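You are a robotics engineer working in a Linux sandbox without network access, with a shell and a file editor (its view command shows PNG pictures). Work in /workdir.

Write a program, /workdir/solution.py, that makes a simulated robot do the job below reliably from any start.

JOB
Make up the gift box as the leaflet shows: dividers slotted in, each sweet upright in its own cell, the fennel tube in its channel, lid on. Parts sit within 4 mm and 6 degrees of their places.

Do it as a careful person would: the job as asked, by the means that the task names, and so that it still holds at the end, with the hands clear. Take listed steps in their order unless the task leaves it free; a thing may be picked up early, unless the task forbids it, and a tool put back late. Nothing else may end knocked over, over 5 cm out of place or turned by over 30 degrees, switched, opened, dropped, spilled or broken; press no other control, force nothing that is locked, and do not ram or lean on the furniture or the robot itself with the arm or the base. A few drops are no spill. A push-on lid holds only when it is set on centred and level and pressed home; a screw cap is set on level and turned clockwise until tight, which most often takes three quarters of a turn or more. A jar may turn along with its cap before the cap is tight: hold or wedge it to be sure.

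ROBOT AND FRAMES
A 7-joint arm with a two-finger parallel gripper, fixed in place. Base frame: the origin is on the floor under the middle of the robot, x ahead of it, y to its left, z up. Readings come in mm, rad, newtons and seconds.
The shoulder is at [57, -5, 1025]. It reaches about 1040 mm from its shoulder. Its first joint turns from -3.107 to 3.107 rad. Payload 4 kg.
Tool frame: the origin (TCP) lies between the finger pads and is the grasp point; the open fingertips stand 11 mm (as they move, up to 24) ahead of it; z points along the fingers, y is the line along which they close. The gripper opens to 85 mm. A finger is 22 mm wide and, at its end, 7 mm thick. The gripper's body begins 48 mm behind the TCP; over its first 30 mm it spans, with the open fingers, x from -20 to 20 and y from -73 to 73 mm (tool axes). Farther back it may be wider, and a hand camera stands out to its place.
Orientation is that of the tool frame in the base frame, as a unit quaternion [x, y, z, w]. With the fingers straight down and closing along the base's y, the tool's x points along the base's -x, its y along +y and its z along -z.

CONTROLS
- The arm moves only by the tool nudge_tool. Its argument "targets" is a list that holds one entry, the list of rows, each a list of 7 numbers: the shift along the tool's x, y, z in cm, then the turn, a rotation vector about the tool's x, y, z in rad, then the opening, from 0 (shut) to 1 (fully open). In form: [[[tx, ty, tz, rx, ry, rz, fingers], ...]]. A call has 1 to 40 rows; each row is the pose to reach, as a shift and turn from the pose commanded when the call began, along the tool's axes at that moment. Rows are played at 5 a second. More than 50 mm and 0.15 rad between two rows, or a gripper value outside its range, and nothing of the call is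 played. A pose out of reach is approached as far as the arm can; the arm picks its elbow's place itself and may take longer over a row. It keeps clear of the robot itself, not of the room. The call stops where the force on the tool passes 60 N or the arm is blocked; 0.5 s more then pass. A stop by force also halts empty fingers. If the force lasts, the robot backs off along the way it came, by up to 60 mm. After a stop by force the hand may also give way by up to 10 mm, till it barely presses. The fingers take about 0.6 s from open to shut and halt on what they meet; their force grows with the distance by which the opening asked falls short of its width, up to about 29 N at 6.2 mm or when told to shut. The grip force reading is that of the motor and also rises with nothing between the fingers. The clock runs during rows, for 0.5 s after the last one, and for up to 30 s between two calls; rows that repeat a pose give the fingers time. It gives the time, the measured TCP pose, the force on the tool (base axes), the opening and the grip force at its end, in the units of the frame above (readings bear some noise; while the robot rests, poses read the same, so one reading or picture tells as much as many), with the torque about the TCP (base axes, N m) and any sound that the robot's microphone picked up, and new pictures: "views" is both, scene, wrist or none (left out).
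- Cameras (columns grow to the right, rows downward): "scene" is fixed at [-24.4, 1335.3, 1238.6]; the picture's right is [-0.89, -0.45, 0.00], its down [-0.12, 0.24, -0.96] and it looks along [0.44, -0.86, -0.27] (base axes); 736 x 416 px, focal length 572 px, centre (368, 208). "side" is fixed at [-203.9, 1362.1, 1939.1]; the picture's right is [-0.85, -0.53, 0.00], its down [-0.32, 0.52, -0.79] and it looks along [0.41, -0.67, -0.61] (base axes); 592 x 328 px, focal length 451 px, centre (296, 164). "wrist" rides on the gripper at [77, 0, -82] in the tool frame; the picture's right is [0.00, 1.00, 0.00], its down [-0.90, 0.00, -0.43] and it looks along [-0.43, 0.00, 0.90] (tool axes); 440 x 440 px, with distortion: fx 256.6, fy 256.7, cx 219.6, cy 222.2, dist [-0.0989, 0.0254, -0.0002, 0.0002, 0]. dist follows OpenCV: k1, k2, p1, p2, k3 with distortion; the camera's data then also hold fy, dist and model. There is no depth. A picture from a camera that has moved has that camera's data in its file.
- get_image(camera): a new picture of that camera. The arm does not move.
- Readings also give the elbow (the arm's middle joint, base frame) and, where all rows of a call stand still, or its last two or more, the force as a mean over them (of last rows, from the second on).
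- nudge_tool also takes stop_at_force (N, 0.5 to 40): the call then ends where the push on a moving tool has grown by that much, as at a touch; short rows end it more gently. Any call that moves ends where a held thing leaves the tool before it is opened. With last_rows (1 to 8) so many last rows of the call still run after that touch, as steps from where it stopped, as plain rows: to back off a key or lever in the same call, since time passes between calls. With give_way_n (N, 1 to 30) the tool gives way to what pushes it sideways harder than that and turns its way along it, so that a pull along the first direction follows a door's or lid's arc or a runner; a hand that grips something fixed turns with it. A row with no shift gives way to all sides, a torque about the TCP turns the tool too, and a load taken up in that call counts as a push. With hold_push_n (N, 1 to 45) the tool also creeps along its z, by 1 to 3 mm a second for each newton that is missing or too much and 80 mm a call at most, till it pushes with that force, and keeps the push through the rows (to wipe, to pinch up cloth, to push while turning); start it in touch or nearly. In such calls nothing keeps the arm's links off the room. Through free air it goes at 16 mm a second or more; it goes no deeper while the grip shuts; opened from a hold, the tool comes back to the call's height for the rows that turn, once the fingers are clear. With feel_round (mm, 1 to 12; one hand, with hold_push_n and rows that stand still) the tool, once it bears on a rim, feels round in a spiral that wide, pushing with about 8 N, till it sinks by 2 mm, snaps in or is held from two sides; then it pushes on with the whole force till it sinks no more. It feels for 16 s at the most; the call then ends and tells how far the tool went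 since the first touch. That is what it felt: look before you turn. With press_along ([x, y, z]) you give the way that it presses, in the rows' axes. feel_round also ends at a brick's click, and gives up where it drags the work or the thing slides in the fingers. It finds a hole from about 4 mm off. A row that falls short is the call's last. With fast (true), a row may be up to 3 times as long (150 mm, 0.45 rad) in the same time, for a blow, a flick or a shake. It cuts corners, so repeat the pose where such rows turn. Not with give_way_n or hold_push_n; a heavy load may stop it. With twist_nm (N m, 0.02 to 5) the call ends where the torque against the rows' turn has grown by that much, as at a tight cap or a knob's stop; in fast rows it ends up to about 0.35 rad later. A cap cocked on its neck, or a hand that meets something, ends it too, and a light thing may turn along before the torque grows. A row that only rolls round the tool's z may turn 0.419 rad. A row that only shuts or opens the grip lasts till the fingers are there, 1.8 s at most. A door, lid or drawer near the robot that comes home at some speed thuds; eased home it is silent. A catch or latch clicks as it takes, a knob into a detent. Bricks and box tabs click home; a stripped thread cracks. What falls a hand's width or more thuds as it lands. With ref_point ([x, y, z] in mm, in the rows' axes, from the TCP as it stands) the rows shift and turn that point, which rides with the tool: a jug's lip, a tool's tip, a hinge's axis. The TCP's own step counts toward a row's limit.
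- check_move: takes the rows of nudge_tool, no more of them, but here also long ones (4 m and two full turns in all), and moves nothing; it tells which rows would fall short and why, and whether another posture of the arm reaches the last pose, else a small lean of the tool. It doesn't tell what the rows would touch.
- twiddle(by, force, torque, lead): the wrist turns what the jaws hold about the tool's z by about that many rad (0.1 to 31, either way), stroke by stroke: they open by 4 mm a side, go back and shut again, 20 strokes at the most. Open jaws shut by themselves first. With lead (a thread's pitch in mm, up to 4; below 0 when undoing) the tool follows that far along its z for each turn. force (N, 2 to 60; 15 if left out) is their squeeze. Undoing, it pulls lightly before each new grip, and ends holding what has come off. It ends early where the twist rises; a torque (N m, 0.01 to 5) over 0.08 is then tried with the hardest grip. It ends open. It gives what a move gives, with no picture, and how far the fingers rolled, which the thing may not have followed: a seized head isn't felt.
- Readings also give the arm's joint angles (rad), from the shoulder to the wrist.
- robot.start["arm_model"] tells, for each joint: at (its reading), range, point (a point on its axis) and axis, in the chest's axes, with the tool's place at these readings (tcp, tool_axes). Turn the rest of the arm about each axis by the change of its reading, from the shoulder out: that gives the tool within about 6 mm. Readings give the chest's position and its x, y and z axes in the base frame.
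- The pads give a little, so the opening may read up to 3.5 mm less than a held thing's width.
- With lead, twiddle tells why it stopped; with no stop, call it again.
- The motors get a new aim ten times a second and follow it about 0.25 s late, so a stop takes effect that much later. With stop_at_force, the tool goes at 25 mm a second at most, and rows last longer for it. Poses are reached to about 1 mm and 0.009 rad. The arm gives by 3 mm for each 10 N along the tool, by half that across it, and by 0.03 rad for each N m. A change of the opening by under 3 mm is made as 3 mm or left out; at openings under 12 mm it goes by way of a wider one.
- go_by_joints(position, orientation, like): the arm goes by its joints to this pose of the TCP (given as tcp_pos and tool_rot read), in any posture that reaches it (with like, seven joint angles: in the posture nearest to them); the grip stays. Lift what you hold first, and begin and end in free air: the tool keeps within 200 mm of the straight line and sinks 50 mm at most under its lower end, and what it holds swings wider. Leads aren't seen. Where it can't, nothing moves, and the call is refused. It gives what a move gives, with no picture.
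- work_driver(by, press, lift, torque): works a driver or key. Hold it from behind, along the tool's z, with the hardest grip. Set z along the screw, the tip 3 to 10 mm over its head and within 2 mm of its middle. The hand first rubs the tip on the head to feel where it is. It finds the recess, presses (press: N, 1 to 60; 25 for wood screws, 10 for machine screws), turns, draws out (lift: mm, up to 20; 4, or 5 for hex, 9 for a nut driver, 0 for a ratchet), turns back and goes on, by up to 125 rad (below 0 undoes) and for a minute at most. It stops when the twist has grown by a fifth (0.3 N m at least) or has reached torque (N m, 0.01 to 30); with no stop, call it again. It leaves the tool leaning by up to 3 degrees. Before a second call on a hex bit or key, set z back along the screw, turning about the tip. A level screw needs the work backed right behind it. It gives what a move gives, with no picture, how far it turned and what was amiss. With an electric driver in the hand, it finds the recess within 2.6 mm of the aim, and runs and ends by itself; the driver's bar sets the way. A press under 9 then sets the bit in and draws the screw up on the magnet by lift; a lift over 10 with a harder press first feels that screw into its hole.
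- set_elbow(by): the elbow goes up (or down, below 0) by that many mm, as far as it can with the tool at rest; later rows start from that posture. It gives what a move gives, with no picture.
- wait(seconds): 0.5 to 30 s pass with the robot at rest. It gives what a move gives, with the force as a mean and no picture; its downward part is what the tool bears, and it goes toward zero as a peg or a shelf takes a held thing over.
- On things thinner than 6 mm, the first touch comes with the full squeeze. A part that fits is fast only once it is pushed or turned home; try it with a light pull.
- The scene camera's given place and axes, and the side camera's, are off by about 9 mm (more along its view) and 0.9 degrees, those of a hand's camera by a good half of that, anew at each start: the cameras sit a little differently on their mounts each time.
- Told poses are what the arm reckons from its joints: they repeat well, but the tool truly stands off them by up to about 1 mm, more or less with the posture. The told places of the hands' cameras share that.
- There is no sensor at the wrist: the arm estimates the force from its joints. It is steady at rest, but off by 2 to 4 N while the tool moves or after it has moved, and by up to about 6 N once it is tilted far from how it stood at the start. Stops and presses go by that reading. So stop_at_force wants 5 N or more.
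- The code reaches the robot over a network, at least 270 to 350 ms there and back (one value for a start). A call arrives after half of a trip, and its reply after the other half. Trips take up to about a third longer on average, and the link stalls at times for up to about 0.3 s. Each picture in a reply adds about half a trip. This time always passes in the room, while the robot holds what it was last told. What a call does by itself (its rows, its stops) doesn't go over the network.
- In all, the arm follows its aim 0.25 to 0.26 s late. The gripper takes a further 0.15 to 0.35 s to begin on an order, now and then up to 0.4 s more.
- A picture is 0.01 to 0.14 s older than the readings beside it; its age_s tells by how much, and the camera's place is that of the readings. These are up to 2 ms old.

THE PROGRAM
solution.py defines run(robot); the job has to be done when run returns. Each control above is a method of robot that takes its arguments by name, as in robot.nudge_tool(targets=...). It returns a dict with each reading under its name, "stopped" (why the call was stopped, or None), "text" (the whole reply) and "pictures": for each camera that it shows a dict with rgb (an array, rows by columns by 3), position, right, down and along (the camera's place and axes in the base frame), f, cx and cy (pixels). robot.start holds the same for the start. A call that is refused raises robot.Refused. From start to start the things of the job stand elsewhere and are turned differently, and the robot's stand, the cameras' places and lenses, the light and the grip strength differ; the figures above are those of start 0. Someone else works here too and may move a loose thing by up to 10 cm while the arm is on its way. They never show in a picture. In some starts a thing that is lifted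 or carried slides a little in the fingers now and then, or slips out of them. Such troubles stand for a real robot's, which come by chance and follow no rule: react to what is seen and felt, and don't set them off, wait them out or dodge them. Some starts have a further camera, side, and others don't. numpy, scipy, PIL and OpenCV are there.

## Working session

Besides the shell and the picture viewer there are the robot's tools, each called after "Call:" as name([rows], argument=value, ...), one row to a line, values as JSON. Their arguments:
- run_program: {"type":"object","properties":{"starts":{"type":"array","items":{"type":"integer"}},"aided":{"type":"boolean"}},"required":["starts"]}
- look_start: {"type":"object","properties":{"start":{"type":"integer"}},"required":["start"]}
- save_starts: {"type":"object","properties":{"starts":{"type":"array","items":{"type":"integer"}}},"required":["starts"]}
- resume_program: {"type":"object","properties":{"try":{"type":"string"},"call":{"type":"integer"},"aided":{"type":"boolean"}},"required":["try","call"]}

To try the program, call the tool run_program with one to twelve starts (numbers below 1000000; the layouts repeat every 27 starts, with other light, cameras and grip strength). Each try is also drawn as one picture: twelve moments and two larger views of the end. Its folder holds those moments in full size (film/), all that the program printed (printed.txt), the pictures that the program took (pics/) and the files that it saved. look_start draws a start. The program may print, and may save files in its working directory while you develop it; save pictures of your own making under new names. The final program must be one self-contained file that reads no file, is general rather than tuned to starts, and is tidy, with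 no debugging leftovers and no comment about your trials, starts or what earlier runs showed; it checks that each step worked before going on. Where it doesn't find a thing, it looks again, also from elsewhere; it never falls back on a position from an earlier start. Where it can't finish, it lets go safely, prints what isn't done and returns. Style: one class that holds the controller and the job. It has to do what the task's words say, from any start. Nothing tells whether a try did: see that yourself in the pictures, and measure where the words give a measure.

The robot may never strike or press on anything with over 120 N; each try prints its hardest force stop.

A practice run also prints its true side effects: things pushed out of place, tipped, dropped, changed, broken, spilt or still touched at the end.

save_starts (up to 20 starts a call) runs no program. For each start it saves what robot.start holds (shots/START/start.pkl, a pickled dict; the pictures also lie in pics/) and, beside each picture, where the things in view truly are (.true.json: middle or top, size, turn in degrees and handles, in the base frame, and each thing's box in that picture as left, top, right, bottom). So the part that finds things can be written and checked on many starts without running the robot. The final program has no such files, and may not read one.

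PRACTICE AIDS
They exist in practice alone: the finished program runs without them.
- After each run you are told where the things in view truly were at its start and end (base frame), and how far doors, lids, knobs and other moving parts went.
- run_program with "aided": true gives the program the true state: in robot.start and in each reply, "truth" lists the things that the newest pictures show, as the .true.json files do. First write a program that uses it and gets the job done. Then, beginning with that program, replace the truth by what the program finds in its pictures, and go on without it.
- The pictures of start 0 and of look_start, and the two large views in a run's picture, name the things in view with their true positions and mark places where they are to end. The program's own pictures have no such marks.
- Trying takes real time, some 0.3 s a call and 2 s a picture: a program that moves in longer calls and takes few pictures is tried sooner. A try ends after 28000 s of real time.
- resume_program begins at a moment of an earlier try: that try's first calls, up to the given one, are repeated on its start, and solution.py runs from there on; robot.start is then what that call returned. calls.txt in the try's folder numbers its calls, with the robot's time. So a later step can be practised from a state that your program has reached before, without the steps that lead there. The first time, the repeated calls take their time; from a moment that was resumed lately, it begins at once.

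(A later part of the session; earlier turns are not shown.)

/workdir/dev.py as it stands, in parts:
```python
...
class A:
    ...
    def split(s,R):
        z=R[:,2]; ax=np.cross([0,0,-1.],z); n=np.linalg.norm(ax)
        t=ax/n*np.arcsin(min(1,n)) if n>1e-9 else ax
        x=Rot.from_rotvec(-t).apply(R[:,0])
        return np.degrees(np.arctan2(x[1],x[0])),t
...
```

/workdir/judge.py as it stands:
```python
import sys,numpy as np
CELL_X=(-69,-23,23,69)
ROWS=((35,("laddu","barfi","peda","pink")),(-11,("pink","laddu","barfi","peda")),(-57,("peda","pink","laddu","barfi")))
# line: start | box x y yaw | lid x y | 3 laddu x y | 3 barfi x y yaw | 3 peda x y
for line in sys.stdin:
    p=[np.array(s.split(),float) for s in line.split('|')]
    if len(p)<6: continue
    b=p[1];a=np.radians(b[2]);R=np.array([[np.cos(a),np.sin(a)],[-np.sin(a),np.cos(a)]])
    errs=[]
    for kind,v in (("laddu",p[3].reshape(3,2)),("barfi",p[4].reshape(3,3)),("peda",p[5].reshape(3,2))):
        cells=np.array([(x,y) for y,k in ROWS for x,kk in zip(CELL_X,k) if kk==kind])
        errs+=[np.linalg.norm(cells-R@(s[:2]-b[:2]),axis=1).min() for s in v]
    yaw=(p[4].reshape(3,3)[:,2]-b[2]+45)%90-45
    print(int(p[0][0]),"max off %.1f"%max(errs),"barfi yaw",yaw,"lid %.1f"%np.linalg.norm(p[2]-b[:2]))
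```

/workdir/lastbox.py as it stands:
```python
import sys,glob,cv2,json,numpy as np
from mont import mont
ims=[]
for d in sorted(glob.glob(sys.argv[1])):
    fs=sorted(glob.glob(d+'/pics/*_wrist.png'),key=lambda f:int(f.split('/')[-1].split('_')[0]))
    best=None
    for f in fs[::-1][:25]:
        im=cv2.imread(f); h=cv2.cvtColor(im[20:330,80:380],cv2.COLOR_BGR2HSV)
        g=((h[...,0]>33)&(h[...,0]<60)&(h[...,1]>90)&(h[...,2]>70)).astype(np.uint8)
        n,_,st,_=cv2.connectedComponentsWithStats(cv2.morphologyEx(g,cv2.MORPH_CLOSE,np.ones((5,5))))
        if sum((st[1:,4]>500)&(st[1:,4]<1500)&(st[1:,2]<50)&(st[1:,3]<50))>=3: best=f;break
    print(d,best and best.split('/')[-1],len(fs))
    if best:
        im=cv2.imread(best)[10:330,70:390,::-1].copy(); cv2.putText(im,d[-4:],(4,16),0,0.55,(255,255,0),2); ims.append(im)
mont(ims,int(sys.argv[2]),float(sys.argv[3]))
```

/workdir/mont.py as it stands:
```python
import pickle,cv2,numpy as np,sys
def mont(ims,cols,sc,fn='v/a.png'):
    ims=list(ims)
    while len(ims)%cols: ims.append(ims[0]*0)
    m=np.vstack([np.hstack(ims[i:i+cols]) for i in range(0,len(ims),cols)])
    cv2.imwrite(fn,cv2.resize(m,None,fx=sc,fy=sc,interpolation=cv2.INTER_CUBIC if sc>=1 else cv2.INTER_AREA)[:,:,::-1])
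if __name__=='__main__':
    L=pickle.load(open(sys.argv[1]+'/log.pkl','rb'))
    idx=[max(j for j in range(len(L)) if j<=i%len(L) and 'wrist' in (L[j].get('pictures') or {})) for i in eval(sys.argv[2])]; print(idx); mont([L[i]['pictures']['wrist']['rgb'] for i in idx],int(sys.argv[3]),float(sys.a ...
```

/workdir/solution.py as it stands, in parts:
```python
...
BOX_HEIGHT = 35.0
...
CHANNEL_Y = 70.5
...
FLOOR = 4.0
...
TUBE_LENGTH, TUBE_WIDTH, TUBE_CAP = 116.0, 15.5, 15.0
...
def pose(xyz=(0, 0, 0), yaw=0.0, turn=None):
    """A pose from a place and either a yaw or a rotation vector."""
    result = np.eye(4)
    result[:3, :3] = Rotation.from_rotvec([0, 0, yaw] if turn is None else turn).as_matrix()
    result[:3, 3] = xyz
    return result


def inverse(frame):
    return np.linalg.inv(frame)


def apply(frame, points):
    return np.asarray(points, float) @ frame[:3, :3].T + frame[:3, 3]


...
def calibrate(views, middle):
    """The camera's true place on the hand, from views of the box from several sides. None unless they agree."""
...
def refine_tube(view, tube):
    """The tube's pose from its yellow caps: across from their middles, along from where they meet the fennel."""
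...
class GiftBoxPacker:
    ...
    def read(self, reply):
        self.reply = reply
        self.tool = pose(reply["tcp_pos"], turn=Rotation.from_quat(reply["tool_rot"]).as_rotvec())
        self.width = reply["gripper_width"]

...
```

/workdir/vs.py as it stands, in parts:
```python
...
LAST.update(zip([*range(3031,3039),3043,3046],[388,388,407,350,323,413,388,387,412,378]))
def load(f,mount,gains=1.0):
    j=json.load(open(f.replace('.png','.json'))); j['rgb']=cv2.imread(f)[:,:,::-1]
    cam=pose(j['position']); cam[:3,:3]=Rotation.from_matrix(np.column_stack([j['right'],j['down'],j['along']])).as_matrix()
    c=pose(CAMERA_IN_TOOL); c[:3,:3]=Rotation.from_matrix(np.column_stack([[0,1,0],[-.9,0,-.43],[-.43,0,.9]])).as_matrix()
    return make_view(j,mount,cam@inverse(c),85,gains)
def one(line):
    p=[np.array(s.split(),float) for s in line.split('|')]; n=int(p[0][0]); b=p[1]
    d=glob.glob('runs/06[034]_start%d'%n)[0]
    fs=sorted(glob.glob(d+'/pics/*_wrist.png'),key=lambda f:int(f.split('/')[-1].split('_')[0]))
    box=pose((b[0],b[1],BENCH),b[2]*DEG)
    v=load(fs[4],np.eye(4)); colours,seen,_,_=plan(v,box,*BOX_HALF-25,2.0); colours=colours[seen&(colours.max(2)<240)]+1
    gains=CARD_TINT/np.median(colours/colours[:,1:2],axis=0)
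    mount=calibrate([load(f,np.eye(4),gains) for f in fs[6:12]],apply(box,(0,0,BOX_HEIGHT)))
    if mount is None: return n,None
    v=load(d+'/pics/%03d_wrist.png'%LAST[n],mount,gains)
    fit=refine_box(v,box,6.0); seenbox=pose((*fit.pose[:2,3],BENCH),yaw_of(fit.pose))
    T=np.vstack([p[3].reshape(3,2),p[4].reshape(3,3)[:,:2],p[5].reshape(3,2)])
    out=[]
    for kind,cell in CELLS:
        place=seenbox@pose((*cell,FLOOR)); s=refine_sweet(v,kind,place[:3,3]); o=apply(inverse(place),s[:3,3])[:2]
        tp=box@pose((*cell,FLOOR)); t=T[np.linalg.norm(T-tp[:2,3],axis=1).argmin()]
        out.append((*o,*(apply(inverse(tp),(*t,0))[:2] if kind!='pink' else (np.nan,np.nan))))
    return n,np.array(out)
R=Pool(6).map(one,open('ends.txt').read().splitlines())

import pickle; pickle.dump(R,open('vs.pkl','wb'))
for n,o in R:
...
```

Call:
run_program(starts=[3039,3040,3041,3042,3044,3045,3047,3048,3049,3050])

```text
start 3039: the program ran to its end; ended at 872 s after 343 calls; force stops 0; side effects: none; picture: runs/065_start3039/film.png
truly, at the start (base frame, mm): open gift box middle [639.0, 111.0, 777.0], turned -83.0 degrees; long divider middle [608.0, 360.0, 778.0], turned 0.0 degrees; long divider middle [608.0, 335.0, 778.0], turned 0.0 degrees; short divider middle [608.0, 310.0, 778.0], turned 0.0 degrees; short divider middle [608.0, 285.0, 778.0], turned 0.0 degrees; short divider middle [608.0, 260.0, 778.0], turned 0.0 degrees; gift box lid middle [595.0, 489.0, 786.0], turned -171.0 degrees; orange laddu middle [504.0, -89.0, 778.0], turned -88.0 degrees; orange laddu middle [506.0, -153.0, 778.0], turned -88.0 degrees; orange laddu middle [508.0, -217.0, 778.0], turned -88.0 degrees; pistachio barfi middle [556.0, -88.0, 778.0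], turned -88.0 degrees; pistachio barfi middle [558.0, -152.0, 778.0], turned -88.0 degrees; pistachio barfi middle [560.0, -216.0, 778.0], turned -88.0 degrees; brown peda middle [608.0, -86.0, 778.0], turned -88.0 degrees; brown peda middle [610.0, -150.0, 778.0], turned -88.0 degrees; brown peda middle [612.0, -214.0, 778.0], turned -88.0 degrees
truly, at the end (base frame, mm): open gift box middle [639.0, 111.0, 777.0], turned -83.0 degrees; long divider middle [652.0, 113.0, 774.0], turned 97.0 degrees; long divider middle [605.0, 107.0, 774.0], turned 97.0 degrees; short divider middle [623.0, 155.0, 774.0], turned 7.0 degrees; short divider middle [628.0, 110.0, 774.0], turned 7.0 degrees; short divider middle [634.0, 64.0, 774.0], turned 7.0 degrees; gift box lid middle [640.0, 111.0, 797.0], turned 97.0 degrees; orange laddu middle [584.0, 83.0, 778.0], turned -73.0 degrees; orange laddu middle [625.0, 133.0, 778.0], turned -61.0 degrees; orange laddu middle [664.0, 184.0, 778.0], turned 37.0 degrees; pistachio barfi middle [631.0, 87.0, 778.0], turned -82.0 degrees; pistachio barfi middle [590.0, 36.0, 778.0], turned -83.0 degrees; pistachio barfi middle [670.0, 138.0, 778.0], turned -83.0 degrees; brown peda middle [636.0, 42.0, 778.0], turned -163.0 degrees; brown peda middle [677.0, 92.0, 778.0], turned -59.0 degrees; brown peda middle [573.0, 171.0, 778.0], turned -57.0 degrees
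The gift box is made up.

start 3040: the program ran to its end; ended at 1027 s after 405 calls; force stops 0; side effects: none; picture: runs/065_start3040/film.png
truly, at the start (base frame, mm): open gift box middle [618.0, 135.0, 777.0], turned 3.0 degrees; long divider middle [600.0, 363.0, 778.0], turned 0.0 degrees; long divider middle [600.0, 338.0, 778.0], turned 0.0 degrees; short divider middle [600.0, 313.0, 778.0], turned 0.0 degrees; short divider middle [600.0, 288.0, 778.0], turned 0.0 degrees; short divider middle [600.0, 263.0, 778.0], turned 0.0 degrees; gift box lid middle [599.0, 486.0, 786.0], turned -90.0 degrees; orange laddu middle [499.0, -96.0, 778.0], turned -90.0 degrees; orange laddu middle [499.0, -160.0, 778.0], turned -90.0 degrees; orange laddu middle [499.0, -224.0, 778.0], turned -90.0 degrees; pistachio barfi middle [551.0, -96.0, 778.0], turned -90.0 degrees; pistachio barfi middle [551.0, -160.0, 778.0], turned -90.0 degrees; pistachio barfi middle [551.0, -224.0, 778.0], turned -90.0 degrees; brown peda middle [603.0, -97.0, 778.0], turned -90.0 degrees; brown peda middle [603.0, -161.0, 778.0], turned -90.0 degrees; brown peda middle [603.0, -225.0, 778.0], turned -90.0 degrees
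truly, at the end (base frame, mm): open gift box middle [618.0, 135.0, 777.0], turned 3.0 degrees; long divider middle [617.0, 147.0, 774.0], turned 3.0 degrees; long divider middle [620.0, 101.0, 774.0], turned 3.0 degrees; short divider middle [572.0, 121.0, 774.0], turned 93.0 degrees; short divider middle [619.0, 124.0, 774.0], turned 93.0 degrees; short divider middle [665.0, 126.0, 774.0], turned 93.0 degrees; gift box lid middle [619.0, 135.0, 797.0], turned -177.0 degrees; orange laddu middle [547.0, 166.0, 778.0], turned -74.0 degrees; orange laddu middle [595.0, 123.0, 778.0], turned -65.0 degrees; orange laddu middle [643.0, 80.0, 778.0], turned 33.0 degrees; pistachio barfi middle [594.0, 168.0, 778.0], turned -86.0 degrees; pistachio barfi middle [642.0, 125.0, 778.0], turned -86.0 degrees; pistachio barfi middle [688.0, 83.0, 778.0], turned -87.0 degrees; brown peda middle [553.0, 74.0, 778.0], turned -75.0 degrees; brown peda middle [686.0, 129.0, 778.0], turned -71.0 degrees; brown peda middle [639.0, 172.0, 778.0], turned -62.0 degrees
The gift box is made up.

start 3041: the program ran to its end; ended at 870 s after 351 calls; force stops 0; side effects: none; picture: runs/065_start3041/film.png
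truly, at the start (base frame, mm): open gift box middle [633.0, 166.0, 777.0], turned 111.0 degrees; long divider middle [568.0, 424.0, 778.0], turned -1.0 degrees; long divider middle [568.0, 399.0, 778.0], turned -1.0 degrees; short divider middle [567.0, 374.0, 778.0], turned -1.0 degrees; short divider middle [567.0, 349.0, 778.0], turned -1.0 degrees; short divider middle [566.0, 324.0, 778.0], turned -1.0 degrees; gift box lid middle [598.0, 561.0, 786.0], turned -170.0 degrees; orange laddu middle [499.0, -41.0, 778.0], turned -83.0 degrees; orange laddu middle [507.0, -105.0, 778.0], turned -83.0 degrees; orange laddu middle [515.0, -168.0, 778.0], turned -83.0 degrees; pistachio barfi middle [550.0, -35.0, 778.0], turned -83.0 degrees; pistachio barfi middle [558.0, -98.0, 778.0], turned -83.0 degrees; pistachio barfi middle [566.0, -162.0, 778.0], turned -83.0 degrees; brown peda middle [602.0, -28.0, 778.0], turned -83.0 degrees; brown peda middle [610.0, -92.0, 778.0], turned -83.0 degrees; brown peda middle [618.0, -155.0, 778.0], turned -83.0 degrees
truly, at the end (base frame, mm): open gift box middle [632.0, 166.0, 777.0], turned 111.0 degrees; long divider middle [621.0, 162.0, 774.0], turned -69.0 degrees; long divider middle [664.0, 178.0, 774.0], turned -69.0 degrees; short divider middle [659.0, 127.0, 774.0], turned 21.0 degrees; short divider middle [643.0, 171.0, 774.0], turned 21.0 degrees; short divider middle [626.0, 213.0, 774.0], turned 21.0 degrees; gift box lid middle [634.0, 166.0, 797.0], turned 111.0 degrees; orange laddu middle [625.0, 89.0, 778.0], turned -145.0 degrees; orange laddu middle [652.0, 151.0, 778.0], turned -56.0 degrees; orange laddu middle [676.0, 210.0, 778.0], turned -33.0 degrees; pistachio barfi middle [608.0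, 132.0, 778.0], turned -68.0 degrees; pistachio barfi middle [634.0, 191.0, 778.0], turned -68.0 degrees; pistachio barfi middle [660.0, 251.0, 778.0], turned -68.0 degrees; brown peda middle [709.0, 121.0, 778.0], turned -57.0 degrees; brown peda middle [617.0, 234.0, 778.0], turned 44.0 degrees; brown peda middle [591.0, 175.0, 778.0], turned -52.0 degrees
The gift box is made up.

start 3042: the program ran to its end; ended at 1085 s after 423 calls; force stops 0; side effects: none; picture: runs/065_start3042/film.png
truly, at the start (base frame, mm): open gift box middle [632.0, 176.0, 777.0], turned -13.0 degrees; long divider middle [629.0, 464.0, 778.0], turned -1.0 degrees; long divider middle [628.0, 439.0, 778.0], turned -1.0 degrees; short divider middle [628.0, 414.0, 778.0], turned -1.0 degrees; short divider middle [628.0, 389.0, 778.0], turned -1.0 degrees; short divider middle [628.0, 364.0, 778.0], turned -1.0 degrees; gift box lid middle [688.0, 653.0, 785.0], turned 95.0 degrees; orange laddu middle [550.0, -11.0, 778.0], turned -90.0 degrees; orange laddu middle [549.0, -75.0, 778.0], turned -90.0 degrees; orange laddu middle [549.0, -139.0, 778.0], turned -90.0 degrees; pistachio barfi middle [602.0, -11.0, 778.0], turned -90.0 degrees; pistachio barfi middle [601.0, -75.0, 778.0], turned -90.0 degrees; pistachio barfi middle [601.0, -139.0, 778.0], turned -90.0 degrees; brown peda middle [654.0, -11.0, 778.0], turned -90.0 degrees; brown peda middle [653.0, -75.0, 778.0], turned -90.0 degrees; brown peda middle [653.0, -139.0, 778.0], turned -90.0 degrees
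truly, at the end (base frame, mm): open gift box middle [633.0, 176.0, 777.0], turned -13.0 degrees; long divider middle [636.0, 188.0, 774.0], turned -13.0 degrees; long divider middle [625.0, 143.0, 774.0], turned -13.0 degrees; short divider middle [586.0, 176.0, 774.0], turned 77.0 degrees; short divider middle [630.0, 165.0, 774.0], turned 77.0 degrees; short divider middle [676.0, 155.0, 774.0], turned -103.0 degrees; gift box lid middle [632.0, 177.0, 797.0], turned -13.0 degrees; orange laddu middle [573.0, 226.0, 778.0], turned -111.0 degrees; orange laddu middle [644.0, 116.0, 778.0], turned -10.0 degrees; orange laddu middle [608.0, 171.0, 778.0], turned -88.0 degrees; pistachio barfi middle [653.0, 162.0, 778.0], turned -102.0 degrees; pistachio barfi middle [688.0, 106.0, 778.0], turned -102.0 degrees; pistachio barfi middle [617.0, 215.0, 778.0], turned -100.0 degrees; brown peda middle [553.0, 137.0, 778.0], turned -97.0 degrees; brown peda middle [696.0, 150.0, 778.0], turned -90.0 degrees; brown peda middle [663.0, 205.0, 778.0], turned -89.0 degrees
The gift box is made up.

start 3044: the program ran to its end; ended at 808 s after 320 calls; force stops 0; side effects: none; picture: runs/065_start3044/film.png
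truly, at the start (base frame, mm): open gift box middle [587.0, 50.0, 777.0], turned 17.0 degrees; long divider middle [565.0, 319.0, 778.0], turned -1.0 degrees; long divider middle [564.0, 294.0, 778.0], turned -1.0 degrees; short divider middle [564.0, 270.0, 778.0], turned -1.0 degrees; short divider middle [563.0, 245.0, 778.0], turned -1.0 degrees; short divider middle [563.0, 220.0, 778.0], turned -1.0 degrees; gift box lid middle [585.0, 462.0, 786.0], turned 82.0 degrees; orange laddu middle [511.0, -146.0, 778.0], turned -95.0 degrees; orange laddu middle [505.0, -210.0, 778.0], turned -95.0 degrees; orange laddu middle [500.0, -273.0, 778.0], turned -95.0 degrees; pistachio barfi middle [563.0, -150.0, 778.0], turned -95.0 degrees; pistachio barfi middle [557.0, -214.0, 778.0], turned -95.0 degrees; pistachio barfi middle [552.0, -278.0, 778.0], turned -95.0 degrees; brown peda middle [614.0, -155.0, 778.0], turned -95.0 degrees; brown peda middle [609.0, -218.0, 778.0], turned -95.0 degrees; brown peda middle [603.0, -282.0, 778.0], turned -95.0 degrees
truly, at the end (base frame, mm): open gift box middle [587.0, 50.0, 777.0], turned 17.0 degrees; long divider middle [584.0, 61.0, 774.0], turned 17.0 degrees; long divider middle [597.0, 18.0, 774.0], turned 17.0 degrees; short divider middle [547.0, 27.0, 774.0], turned -73.0 degrees; short divider middle [590.0, 40.0, 774.0], turned -73.0 degrees; short divider middle [635.0, 53.0, 774.0], turned -73.0 degrees; gift box lid middle [588.0, 50.0, 797.0], turned 17.0 degrees; orange laddu middle [512.0, 63.0, 778.0], turned -64.0 degrees; orange laddu middle [569.0, 34.0, 778.0], turned -54.0 degrees; orange laddu middle [626.0, 2.0, 778.0], turned -140.0 degrees; pistachio barfi middle [669.0, 16.0, 778.0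], turned -73.0 degrees; pistachio barfi middle [612.0, 45.0, 778.0], turned -73.0 degrees; pistachio barfi middle [554.0, 76.0, 778.0], turned -73.0 degrees; brown peda middle [538.0, -25.0, 778.0], turned -68.0 degrees; brown peda middle [598.0, 92.0, 778.0], turned -55.0 degrees; brown peda middle [655.0, 60.0, 778.0], turned -58.0 degrees
The gift box is made up.

start 3045: the program ran to its end; ended at 1178 s after 437 calls; force stops 0; side effects: none; picture: runs/065_start3045/film.png
truly, at the start (base frame, mm): open gift box middle [595.0, 83.0, 777.0], turned -42.0 degrees; long divider middle [629.0, 355.0, 778.0], turned 3.0 degrees; long divider middle [630.0, 330.0, 778.0], turned 3.0 degrees; short divider middle [631.0, 305.0, 778.0], turned 3.0 degrees; short divider middle [632.0, 280.0, 778.0], turned 3.0 degrees; short divider middle [634.0, 255.0, 778.0], turned 3.0 degrees; gift box lid middle [623.0, 478.0, 786.0], turned -87.0 degrees; orange laddu middle [507.0, -122.0, 778.0], turned -93.0 degrees; orange laddu middle [503.0, -186.0, 778.0], turned -93.0 degrees; orange laddu middle [499.0, -250.0, 778.0], turned -93.0 degrees; pistachio barfi middle [558.0, -125.0, 778.0], turned -93.0 degrees; pistachio barfi middle [555.0, -189.0, 778.0], turned -93.0 degrees; pistachio barfi middle [551.0, -253.0, 778.0], turned -93.0 degrees; brown peda middle [610.0, -128.0, 778.0], turned -93.0 degrees; brown peda middle [607.0, -192.0, 778.0], turned -93.0 degrees; brown peda middle [603.0, -256.0, 778.0], turned -93.0 degrees
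truly, at the end (base frame, mm): open gift box middle [595.0, 83.0, 777.0], turned -42.0 degrees; long divider middle [572.0, 57.0, 774.0], turned -42.0 degrees; long divider middle [603.0, 91.0, 774.0], turned -42.0 degrees; short divider middle [554.0, 105.0, 774.0], turned 48.0 degrees; short divider middle [587.0, 74.0, 774.0], turned 48.0 degrees; short divider middle [622.0, 44.0, 774.0], turned 48.0 degrees; gift box lid middle [596.0, 82.0, 797.0], turned -42.0 degrees; orange laddu middle [575.0, 26.0, 778.0], turned -27.0 degrees; orange laddu middle [571.0, 90.0, 778.0], turned -18.0 degrees; orange laddu middle [568.0, 155.0, 778.0], turned -104.0 degrees; pistachio barfi middle [607.0, -4.0, 778.0], turned -132.0 degrees; pistachio barfi middle [605.0, 58.0, 778.0], turned -41.0 degrees; pistachio barfi middle [602.0, 124.0, 778.0], turned -42.0 degrees; brown peda middle [506.0, 86.0, 778.0], turned -26.0 degrees; brown peda middle [639.0, 28.0, 778.0], turned -115.0 degrees; brown peda middle [635.0, 94.0, 778.0], turned -12.0 degrees
The gift box is made up.

start 3047: the program ran to its end; ended at 817 s after 312 calls; force stops 0; side effects: none; picture: runs/065_start3047/film.png
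truly, at the start (base frame, mm): open gift box middle [689.0, 241.0, 777.0], turned -111.0 degrees; long divider middle [606.0, 502.0, 778.0], turned -2.0 degrees; long divider middle [605.0, 477.0, 778.0], turned -2.0 degrees; short divider middle [605.0, 452.0, 778.0], turned -2.0 degrees; short divider middle [604.0, 427.0, 778.0], turned -2.0 degrees; short divider middle [603.0, 402.0, 778.0], turned -2.0 degrees; gift box lid middle [613.0, 666.0, 786.0], turned 103.0 degrees; orange laddu middle [550.0, 52.0, 778.0], turned -92.0 degrees; orange laddu middle [549.0, -12.0, 778.0], turned -92.0 degrees; orange laddu middle [546.0, -96.0, 778.0], turned -102.0 degrees; pistachio barfi middle [602.0, 50.0, 778.0], turned -92.0 degrees; pistachio barfi middle [601.0, -14.0, 778.0], turned -92.0 degrees; pistachio barfi middle [599.0, -78.0, 778.0], turned -92.0 degrees; brown peda middle [654.0, 49.0, 778.0], turned -92.0 degrees; brown peda middle [653.0, -15.0, 778.0], turned -92.0 degrees; brown peda middle [651.0, -79.0, 778.0], turned -92.0 degrees
truly, at the end (base frame, mm): open gift box middle [690.0, 241.0, 777.0], turned -111.0 degrees; long divider middle [701.0, 237.0, 774.0], turned 70.0 degrees; long divider middle [658.0, 253.0, 774.0], turned 70.0 degrees; short divider middle [696.0, 289.0, 774.0], turned -20.0 degrees; short divider middle [680.0, 245.0, 774.0], turned -21.0 degrees; short divider middle [663.0, 202.0, 774.0], turned -21.0 degrees; gift box lid middle [691.0, 242.0, 797.0], turned 69.0 degrees; orange laddu middle [628.0, 242.0, 778.0], turned -115.0 degrees; orange laddu middle [746.0, 294.0, 778.0], turned -22.0 degrees; orange laddu middle [687.0, 267.0, 778.0], turned -104.0 degrees; pistachio barfi middle [613.0, 197.0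, 778.0], turned -20.0 degrees; pistachio barfi middle [671.0, 225.0, 778.0], turned -110.0 degrees; pistachio barfi middle [730.0, 251.0, 778.0], turned -110.0 degrees; brown peda middle [660.0, 326.0, 778.0], turned -28.0 degrees; brown peda middle [715.0, 209.0, 778.0], turned -112.0 degrees; brown peda middle [656.0, 181.0, 778.0], turned -7.0 degrees
The gift box is made up.

start 3048: the program ran to its end; ended at 1012 s after 398 calls; force stops 0; side effects: none; picture: runs/065_start3048/film.png
truly, at the start (base frame, mm): open gift box middle [697.0, 94.0, 777.0], turned 141.0 degrees; long divider middle [682.0, 355.0, 778.0], turned 0.0 degrees; long divider middle [682.0, 330.0, 778.0], turned 0.0 degrees; short divider middle [682.0, 305.0, 778.0], turned 0.0 degrees; short divider middle [682.0, 280.0, 778.0], turned 0.0 degrees; short divider middle [683.0, 255.0, 778.0], turned 0.0 degrees; gift box lid middle [682.0, 478.0, 786.0], turned -90.0 degrees; orange laddu middle [602.0, -106.0, 778.0], turned -90.0 degrees; orange laddu middle [602.0, -170.0, 778.0], turned -90.0 degrees; orange laddu middle [602.0, -234.0, 778.0], turned -90.0 degrees; pistachio barfi middle [654.0, -106.0, 778.0], turned -90.0 degrees; pistachio barfi middle [654.0, -170.0, 778.0], turned -90.0 degrees; pistachio barfi middle [654.0, -234.0, 778.0], turned -90.0 degrees; brown peda middle [706.0, -106.0, 778.0], turned -90.0 degrees; brown peda middle [706.0, -170.0, 778.0], turned -90.0 degrees; brown peda middle [706.0, -234.0, 778.0], turned -90.0 degrees
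truly, at the end (base frame, mm): open gift box middle [697.0, 94.0, 777.0], turned 141.0 degrees; long divider middle [690.0, 85.0, 774.0], turned -39.0 degrees; long divider middle [718.0, 121.0, 774.0], turned -39.0 degrees; short divider middle [740.0, 75.0, 774.0], turned 51.0 degrees; short divider middle [704.0, 103.0, 774.0], turned 51.0 degrees; short divider middle [669.0, 132.0, 774.0], turned 51.0 degrees; gift box lid middle [697.0, 94.0, 797.0], turned -39.0 degrees; orange laddu middle [720.0, 90.0, 778.0], turned -37.0 degrees; orange laddu middle [729.0, 25.0, 778.0], turned -115.0 degrees; orange laddu middle [714.0, 155.0, 778.0], turned -20.0 degrees; pistachio barfi middle [694.0, 53.0, 778.0], turned -128.0 degrees; pistachio barfi middle [687.0, 117.0, 778.0], turned -39.0 degrees; pistachio barfi middle [679.0, 182.0, 778.0], turned -39.0 degrees; brown peda middle [657.0, 81.0, 778.0], turned -29.0 degrees; brown peda middle [651.0, 147.0, 778.0], turned -119.0 degrees; brown peda middle [785.0, 95.0, 778.0], turned -25.0 degrees
The gift box is made up.

start 3049: the program ran to its end; ended at 791 s after 314 calls; force stops 0; side effects: none; picture: runs/065_start3049/film.png
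truly, at the start (base frame, mm): open gift box middle [600.0, 192.0, 777.0], turned -160.0 degrees; long divider middle [570.0, 470.0, 778.0], turned 0.0 degrees; long divider middle [570.0, 445.0, 778.0], turned 0.0 degrees; short divider middle [570.0, 420.0, 778.0], turned 0.0 degrees; short divider middle [570.0, 395.0, 778.0], turned 0.0 degrees; short divider middle [570.0, 370.0, 778.0], turned 0.0 degrees; gift box lid middle [584.0, 625.0, 786.0], turned 77.0 degrees; orange laddu middle [491.0, -5.0, 778.0], turned -87.0 degrees; orange laddu middle [494.0, -69.0, 778.0], turned -87.0 degrees; orange laddu middle [498.0, -133.0, 778.0], turned -87.0 degrees; pistachio barfi middle [543.0, -3.0, 778.0], turned -87.0 degrees; pistachio barfi middle [546.0, -67.0, 778.0], turned -87.0 degrees; pistachio barfi middle [550.0, -130.0, 778.0], turned -87.0 degrees; brown peda middle [595.0, 0.0, 778.0], turned -87.0 degrees; brown peda middle [598.0, -64.0, 778.0], turned -87.0 degrees; brown peda middle [601.0, -128.0, 778.0], turned -87.0 degrees
truly, at the end (base frame, mm): open gift box middle [599.0, 194.0, 777.0], turned -161.0 degrees; long divider middle [604.0, 182.0, 774.0], turned 19.0 degrees; long divider middle [588.0, 225.0, 774.0], turned 19.0 degrees; short divider middle [640.0, 219.0, 774.0], turned 109.0 degrees; short divider middle [596.0, 204.0, 774.0], turned 109.0 degrees; short divider middle [552.0, 189.0, 774.0], turned 109.0 degrees; gift box lid middle [600.0, 194.0, 797.0], turned 19.0 degrees; orange laddu middle [676.0, 184.0, 778.0], turned -72.0 degrees; orange laddu middle [617.0, 212.0, 778.0], turned -58.0 degrees; orange laddu middle [560.0, 240.0, 778.0], turned 42.0 degrees; pistachio barfi middle [515.0, 224.0, 778.0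], turned -71.0 degrees; pistachio barfi middle [573.0, 196.0, 778.0], turned -71.0 degrees; pistachio barfi middle [633.0, 167.0, 778.0], turned -70.0 degrees; brown peda middle [589.0, 153.0, 778.0], turned -70.0 degrees; brown peda middle [531.0, 182.0, 778.0], turned -61.0 degrees; brown peda middle [645.0, 270.0, 778.0], turned -54.0 degrees
The gift box is made up.

start 3050: the program ran to its end; ended at 921 s after 372 calls; force stops 0; side effects: none; picture: runs/065_start3050/film.png
truly, at the start (base frame, mm): open gift box middle [646.0, 106.0, 777.0], turned -14.0 degrees; long divider middle [631.0, 401.0, 778.0], turned 2.0 degrees; long divider middle [632.0, 376.0, 778.0], turned 2.0 degrees; short divider middle [632.0, 351.0, 778.0], turned 2.0 degrees; short divider middle [633.0, 326.0, 778.0], turned 2.0 degrees; short divider middle [634.0, 301.0, 778.0], turned 2.0 degrees; gift box lid middle [633.0, 549.0, 786.0], turned -175.0 degrees; orange laddu middle [542.0, -71.0, 778.0], turned -86.0 degrees; orange laddu middle [546.0, -135.0, 778.0], turned -86.0 degrees; orange laddu middle [550.0, -198.0, 778.0], turned -86.0 degrees; pistachio barfi middle [594.0, -67.0, 778.0], turned -86.0 degrees; pistachio barfi middle [598.0, -131.0, 778.0], turned -86.0 degrees; pistachio barfi middle [602.0, -195.0, 778.0], turned -86.0 degrees; brown peda middle [646.0, -64.0, 778.0], turned -86.0 degrees; brown peda middle [650.0, -128.0, 778.0], turned -86.0 degrees; brown peda middle [654.0, -192.0, 778.0], turned -86.0 degrees
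truly, at the end (base frame, mm): open gift box middle [707.0, 142.0, 777.0], turned -12.0 degrees; long divider middle [709.0, 155.0, 774.0], turned -12.0 degrees; long divider middle [700.0, 110.0, 774.0], turned -12.0 degrees; short divider middle [659.0, 142.0, 774.0], turned 78.0 degrees; short divider middle [705.0, 131.0, 774.0], turned 78.0 degrees; short divider middle [750.0, 122.0, 774.0], turned 78.0 degrees; gift box lid middle [708.0, 143.0, 797.0], turned 168.0 degrees; orange laddu middle [645.0, 191.0, 778.0], turned -91.0 degrees; orange laddu middle [716.0, 83.0, 778.0], turned -2.0 degrees; orange laddu middle [682.0, 137.0, 778.0], turned -72.0 degrees; pistachio barfi middle [726.0, 128.0, 778.0], turned -101.0 degrees; pistachio barfi middle [691.0, 182.0, 778.0], turned -102.0 degrees; pistachio barfi middle [762.0, 73.0, 778.0], turned -102.0 degrees; brown peda middle [628.0, 101.0, 778.0], turned -96.0 degrees; brown peda middle [771.0, 118.0, 778.0], turned -86.0 degrees; brown peda middle [735.0, 171.0, 778.0], turned -82.0 degrees
The gift box is made up.
```

```bash
cd /workdir && cat > e65.txt <<'E'
3039|639 111 -83|640 111|584 83 625 133 664 184|631 87 -82 590 36 -83 670 138 -83|636 42 677 92 573 171
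3040|618 135 3|619 135|547 166 595 123 643 80|594 168 -86 642 125 -86 688 83 -87|553 74 686 129 639 172
3041|632 166 111|634 166|625 89 652 151 676 210|608 132 -68 634 191 -68 660 251 -68|709 121 617 234 591 175
3042|633 176 -13|632 177|573 226 644 116 608 171|653 162 -102 688 106 -102 617 215 -100|553 137 696 150 663 205
3044|587 50 17|588 50|512 63 569 34 626 2|669 16 -73 612 45 -73 554 76 -73|538 -25 598 92 655 60
3045|595 83 -42|596 82|575 26 571 90 568 155|607 -4 -132 605 58 -41 602 124 -42|506 86 639 28 635 94
3047|690 241 -111|691 242|628 242 746 294 687 267|613 197 -20 671 225 -110 730 251 -110|660 326 715 209 656 181
3048|697 94 141|697 94|720 90 729 25 714 155|694 53 -128 687 117 -39 679 182 -39|657 81 651 147 785 95
3049|599 194 -161|600 194|676 184 617 212 560 240|515 224 -71 573 196 -71 633 167 -70|589 153 531 182 645 270
3050|707 142 -12|708 143|645 191 716 83 682 137|726 128 -101 691 182 -102 762 73 -102|628 101 771 118 735 171
E
python3 judge.py < e65.txt; python3 lastbox.py "runs/065_start*" 5 0.9 | awk '{print $2}' | tr '\n' ' '; echo; python3 - <<'E'
import glob,json,numpy as np
sym=[(290,'F'),(188,'n'),(176,'d'),(234,'.'),(211,'c'),(275,'L'),(215,'R'),(195,'S'),(390,'V'),(208,'k')]
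for d in sorted(glob.glob('runs/065_start*')):
    fs=sorted(glob.glob(d+'/pics/*_wrist.json'),key=lambda f:int(f.split('/')[-1].split('_')[0]))
    z=np.array([json.load(open(f))['position'][2]-760 for f in fs])[14:]
    off=z[0]-290; s=''
    for v in z:
        h,c=min(sym,key=lambda e:abs(e[0]+off-v))
        s+=(' ' if c=='F' else '')+(c if abs(h+off-v)<3 else '_')
    print(d[-4:],round(off),s)
E
```

```text
3039 max off 2.2 barfi yaw [1. 0. 0.] lid 1.0
3040 max off 2.3 barfi yaw [1. 1. 0.] lid 1.0
3041 max off 2.9 barfi yaw [1. 1. 1.] lid 2.0
3042 max off 1.9 barfi yaw [1. 1. 3.] lid 1.4
3044 max off 2.0 barfi yaw [0. 0. 0.] lid 1.0
3045 max off 1.9 barfi yaw [0. 1. 0.] lid 1.4
3047 max off 2.1 barfi yaw [1. 1. 1.] lid 1.4
3048 max off 2.6 barfi yaw [1. 0. 0.] lid 0.0
3049 max off 1.6 barfi yaw [0. 0. 1.] lid 1.0
3050 max off 2.3 barfi yaw [1. 0. 0.] lid 1.4
379_wrist.png 441_wrist.png 385_wrist.png 459_wrist.png 353_wrist.png 475_wrist.png 345_wrist.png 434_wrist.png 347_wrist.png 407_wrist.png 
3039 1  Fndd.nd.ndd.nd.nd. Fn__. Fn__. Fn__. Fn__.. Fn__.. Fn__. Fn__. Fn__.. Fn__.. Fn__.. Fn__. Fn__.. Fn__.c. FLd___.
3040 -1  Fndd.ndd.n._. F.... F..._dd.ndd.ndd. Fn__.. Fn__. Fn__. Fn__. Fn__. Fn__. Fn__. Fn__.. Fn__.. Fn. Fn__.. Fn__... Fn__._. Fn__._.c.. FLd___.
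3041 -1  Fndd.nd.ndd.nd.nd. Fn__. Fn__. Fn__.. Fn__. Fn__.. Fn__. Fn__. Fn___.. Fn__._.. Fn__.. Fn__.. Fn__._. Fn__.c. FL_nn_.
3042 6  Fn__.n__.n__.n__.n._. F.... F.... F...___. Fn__. Fn__. Fn__... Fn__.. Fn__. Fn__.. Fn__.. Fn. Fn__. Fn__. Fn__._. Fn__.. Fn__.. Fn__.c.. FLnSS_.
3044 4  Fn_d_.n__.n_.n_.n_. Fn__. Fn__. Fn__. Fn__.. Fn__.. Fn__. Fn__. Fn__.. Fn__. Fn__.. Fn__. Fn__._. Fn__.c. FLd_d_.
3045 3  Fn._. F... FL_. F... FLnd._. F... FL. F.... F.... F..._dd.n__.ndd.n_d. Fn__. Fn__.. Fn_..SSSSSS Fn__. Fn__. Fn__.. Fn__. Fn__. Fn__. Fn__._.. Fn__.. Fn__. Fn__.. Fn__.c. FLd___.
3047 0  Fnd.ndd.nd.ndd.ndd. Fn__._. Fn__. Fn__. Fn__. Fn__._. Fn__. Fn__.. Fn__.. Fn__. Fn__._. Fn__. Fn__._.. Fn__._.c. FLS__d.
3048 -1  Fndd.n._. F..._. F..._ F..._d.ndd.ndd.ndd. Fn__. Fn__. Fn_d.. Fn__. Fn__.. Fn__.. Fn__. Fn__.. Fn__._.. Fn__. Fn__. Fn__._.. Fn__.c. FL_nn_.
3049 8  Fn__.n__.n__.n__.n__. Fn__. Fn__. Fn__. Fn__. Fn__. Fn__. Fn__.. Fn_. Fn__. Fn__.. Fn__. Fn__. Fn__._.. Fn__.c. FL_nn_.
3050 8  Fn__.n__.n__.n__.n__. Fn__. Fn__. Fn__.. Fn__.. Fn__.. Fn__.. Fn__. Fn__.. Fn__. Fn__.. Fn__. Fn__._. Fn__._.c.. FLd___.
```

View /workdir/v/a.png

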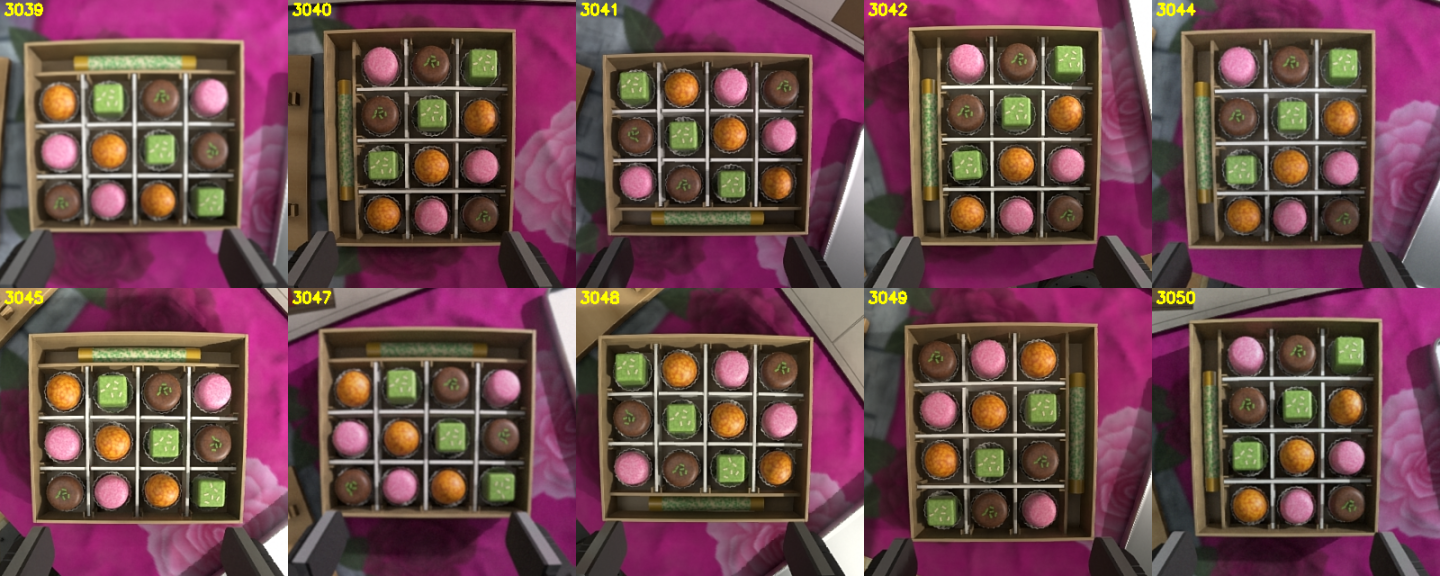

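```bash
cd /workdir && python3 - <<'E'
import glob,json,cv2,numpy as np
from mont import mont
ims=[]
def add(f,t):
    im=cv2.imread(f.replace('.json','.png'))[:,:,::-1].copy(); cv2.putText(im,t+' '+f.split('/')[-1][:3],(4,28),0,0.9,(255,255,0),2); ims.append(im)
def pics(n):
    fs=sorted(glob.glob('runs/065_start%d/pics/*_wrist.json'%n),key=lambda f:int(f.split('/')[-1].split('_')[0]))
    return fs,np.array([json.load(open(f))['position'][2]-760 for f in fs])
for n,k in ((3040,[1]),(3042,[1]),(3045,[1,3,5]),(3048,[1])):
    fs,z=pics(n); F=[i for i in range(14,len(z)) if abs(z[i]-z[14])<3]
    for j in k: add(fs[F[j]],str(n))
fs,z=pics(3045); S=[i for i in range(60,len(z)-8) if abs(z[i]-z[14]+95)<3]; add(fs[S[-2]],'3045')
fs,z=pics(3050)
for i in (1,4,5,6,12): add(fs[i],'3050'); print(json.load(open(fs[i]))['position'])
mont(ims,6,0.55)
E
```

```text
[540.6, 171.0, 1149.3]
[608.4, 102.0, 1049.4]
[606.6, 101.6, 1049.7]
[626.2, 106.6, 994.2]
[606.1, 102.0, 1058.0]
```

View /workdir/v/a.png

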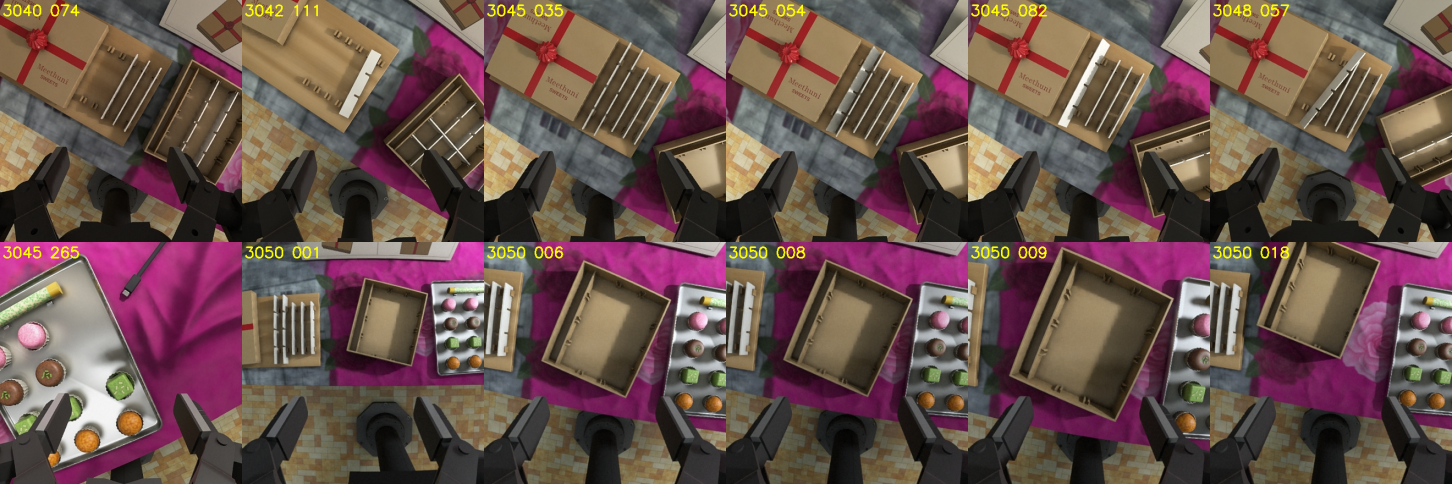

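```bash
cd /workdir && python3 - <<'E'
s=open('vs.py').read()
s=s.replace("def load(","LAST.update(zip([3039,3040,3041,3042,3044,3045,3047,3048,3049,3050],[379,441,385,459,353,475,345,434,347,407]))\ndef load(",1).replace("06[034]","065").replace("ends.txt","e65.txt")
s=s.replace("    mount=calibrate([load(f,np.eye(4),gains) for f in fs[6:12]],apply(box,(0,0,BOX_HEIGHT)))","    mount=calibrate([load(f,np.eye(4),gains) for f in fs[6:12]],apply(box,(0,0,BOX_HEIGHT))) if n!=3050 else calibrate([load(f,np.eye(4),gains) for f in fs[13:19]],apply(box,(0,0,BOX_HEIGHT)))")
s=s.replace("    return n,np.array(out)","    tp=seenbox@pose((0,CHANNEL_Y,FLOOR+TUBE_WIDTH/2)); t=refine_tube(v,tp)\n    return n,(np.array(out),None if t is None else apply(inverse(tp),t[:3,3])[:2])")
s=s[:s.index("import pickle")]+'''
for n,r in R:
    if r is None: print(n,'no calib'); continue
    o,t=r; print(n,'pink %.1f'%np.hypot(*o[np.isnan(o[:,2]),:2].T).max(),'tube',t)
'''
open('vs2.py','w').write(s)
E
python3 vs2.py 2>&1 | grep -v Warn; cmp solution.py final_v4.py && cmp solution.py runs/065_start3050/solution.py && echo same; grep -n "open(\|pickle\|dbg\|DBG\|truth\|print(" solution.py; grep -c "^class " solution.py; grep -n "#" solution.py | grep -v -- "-----" | cut -c1-150; grep -niE "trial|earlier run|start [0-9]|practice|layout" solution.py
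```

```text
3039 pink 1.6 tube [0.8 3.9]
3040 pink 1.3 tube [1.4 2.1]
3041 pink 1.6 tube [0.8 1.9]
3042 pink 1.6 tube [-0.2  2. ]
3044 pink 0.9 tube [0.6 3.1]
3045 pink 1.4 tube [1.  2.9]
3047 pink 1.3 tube [-0.4  4. ]
3048 pink 1.4 tube [-0.8  1.2]
3049 pink 0.9 tube [-2.  3.]
3050 no calib
same
2052:                print(f"Stopped: {trouble}. Not done: {'; '.join(name for name, _ in steps[number:])}.")
2055:        print("The gift box is made up.")
2063:            print(f"The hand could not be taken clear: {trouble}.")
1
20:# The workplace and the parts.
49:# The leaflet: where the dividers go (length, x, y, yaw) and the rows of sweets, from the channel on.
58:# The arm and the hand.
291:    if material == "divider":  # in colours scaled to make its lit edge 200
309:    return near(85, 35, 15) * ramp(sat * (1 + 2 * glare), 0.08, 0.16) * ramp(val, 60, 100)  # fennel
491:    # The camera is most off along its view, which makes the box look too large or too small.
706:            cap = cv2.morphologyEx(cap, cv2.MORPH_CLOSE, np.ones((23, 1)), borderValue=0)  # over a gleam on its top
919:        if score > 0.33:  # only a lit face gives that much
1363:        # Carried crosswise, a divider that slips lies on top of the rack and doesn't jam between its rows.
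1379:        # Off its seat, the divider's ends pass the rim with room to spare.
1494:        # The fingers shut in stages, so as not to buckle it if they have it by its edges.
1567:                # Where they barely reach past it, the fingertips go down till they touch what it lies on.
1667:            # Small offsets are partly the picture's own error; across the fingers there can't be a large one.
1743:            # In a cell, a finger may edge in between the sweet and the box's wall.
1860:        # The tube is round, so the hand may lean otherwise at the channel than it did at the tray.
```

```bash
cd /workdir && python3 - <<'E'
s=open('vs2.py').read()
s=s.replace("fs[13:19]","fs[13:19]").replace("if n!=3050 else calibrate([load(f,np.eye(4),gains) for f in fs[13:19]],apply(box,(0,0,BOX_HEIGHT)))","if n!=3050 else calibrate([load(f,np.eye(4),gains) for f in fs[12:18]],apply(box,(0,0,BOX_HEIGHT)))")
s=s.replace("v=load(fs[4],np.eye(4));","v=load(fs[4 if n!=3050 else 12],np.eye(4));")
s=s.replace("t=refine_tube(v,tp)","""
    Z=[json.load(open(f.replace('.png','.json')))['position'][2]-760 for f in fs]; f=[f for f,z in zip(fs,Z) if abs(z-Z[14]+79)<3 and int(f.split('/')[-1][:3])<LAST[n]][-1]
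    t=refine_tube(load(f,mount,gains),tp)""")
open('vs2.py','w').write(s)
E
python3 vs2.py 2>&1 | grep -v Warn; python3 - <<'E'
import glob,json
fs=sorted(glob.glob('/workdir/runs/065_start3050/pics/*_wrist.json'))
print([(i,round(json.load(open(f))['position'][2]-760)) for i,f in enumerate(fs[:22])])
E
```

```text
3039 pink 1.6 tube [1.2 0.7]
3040 pink 1.3 tube [ 1.4 -0.4]
3041 pink 1.6 tube [ 0.6 -0.5]
3042 pink 1.6 tube [ 0.  -1.3]
3044 pink 0.9 tube [0.2 0.6]
3045 pink 1.4 tube [ 0.8 -0.6]
3047 pink 1.3 tube [-0.4  1.4]
3048 pink 1.4 tube [-0.8 -0.3]
3049 pink 0.9 tube [-2.   1.4]
3050 no calib
[(0, 339), (1, 389), (2, 389), (3, 390), (4, 289), (5, 290), (6, 234), (7, 264), (8, 285), (9, 284), (10, 265), (11, 205), (12, 298), (13, 243), (14, 298), (15, 195), (16, 176), (17, 176), (18, 242), (19, 196), (20, 176), (21, 176)]
```

```bash
cd /workdir && sed -i 's/for f in fs\[12:18\]\],apply(box,(0,0,BOX_HEIGHT)))/for f in fs[6:12]],np.array([646.,106,795]))/' vs2.py && python3 vs2.py 2>&1 | grep 3050
```

```text
3050 pink 1.6 tube [-0.2 -0.6]
```

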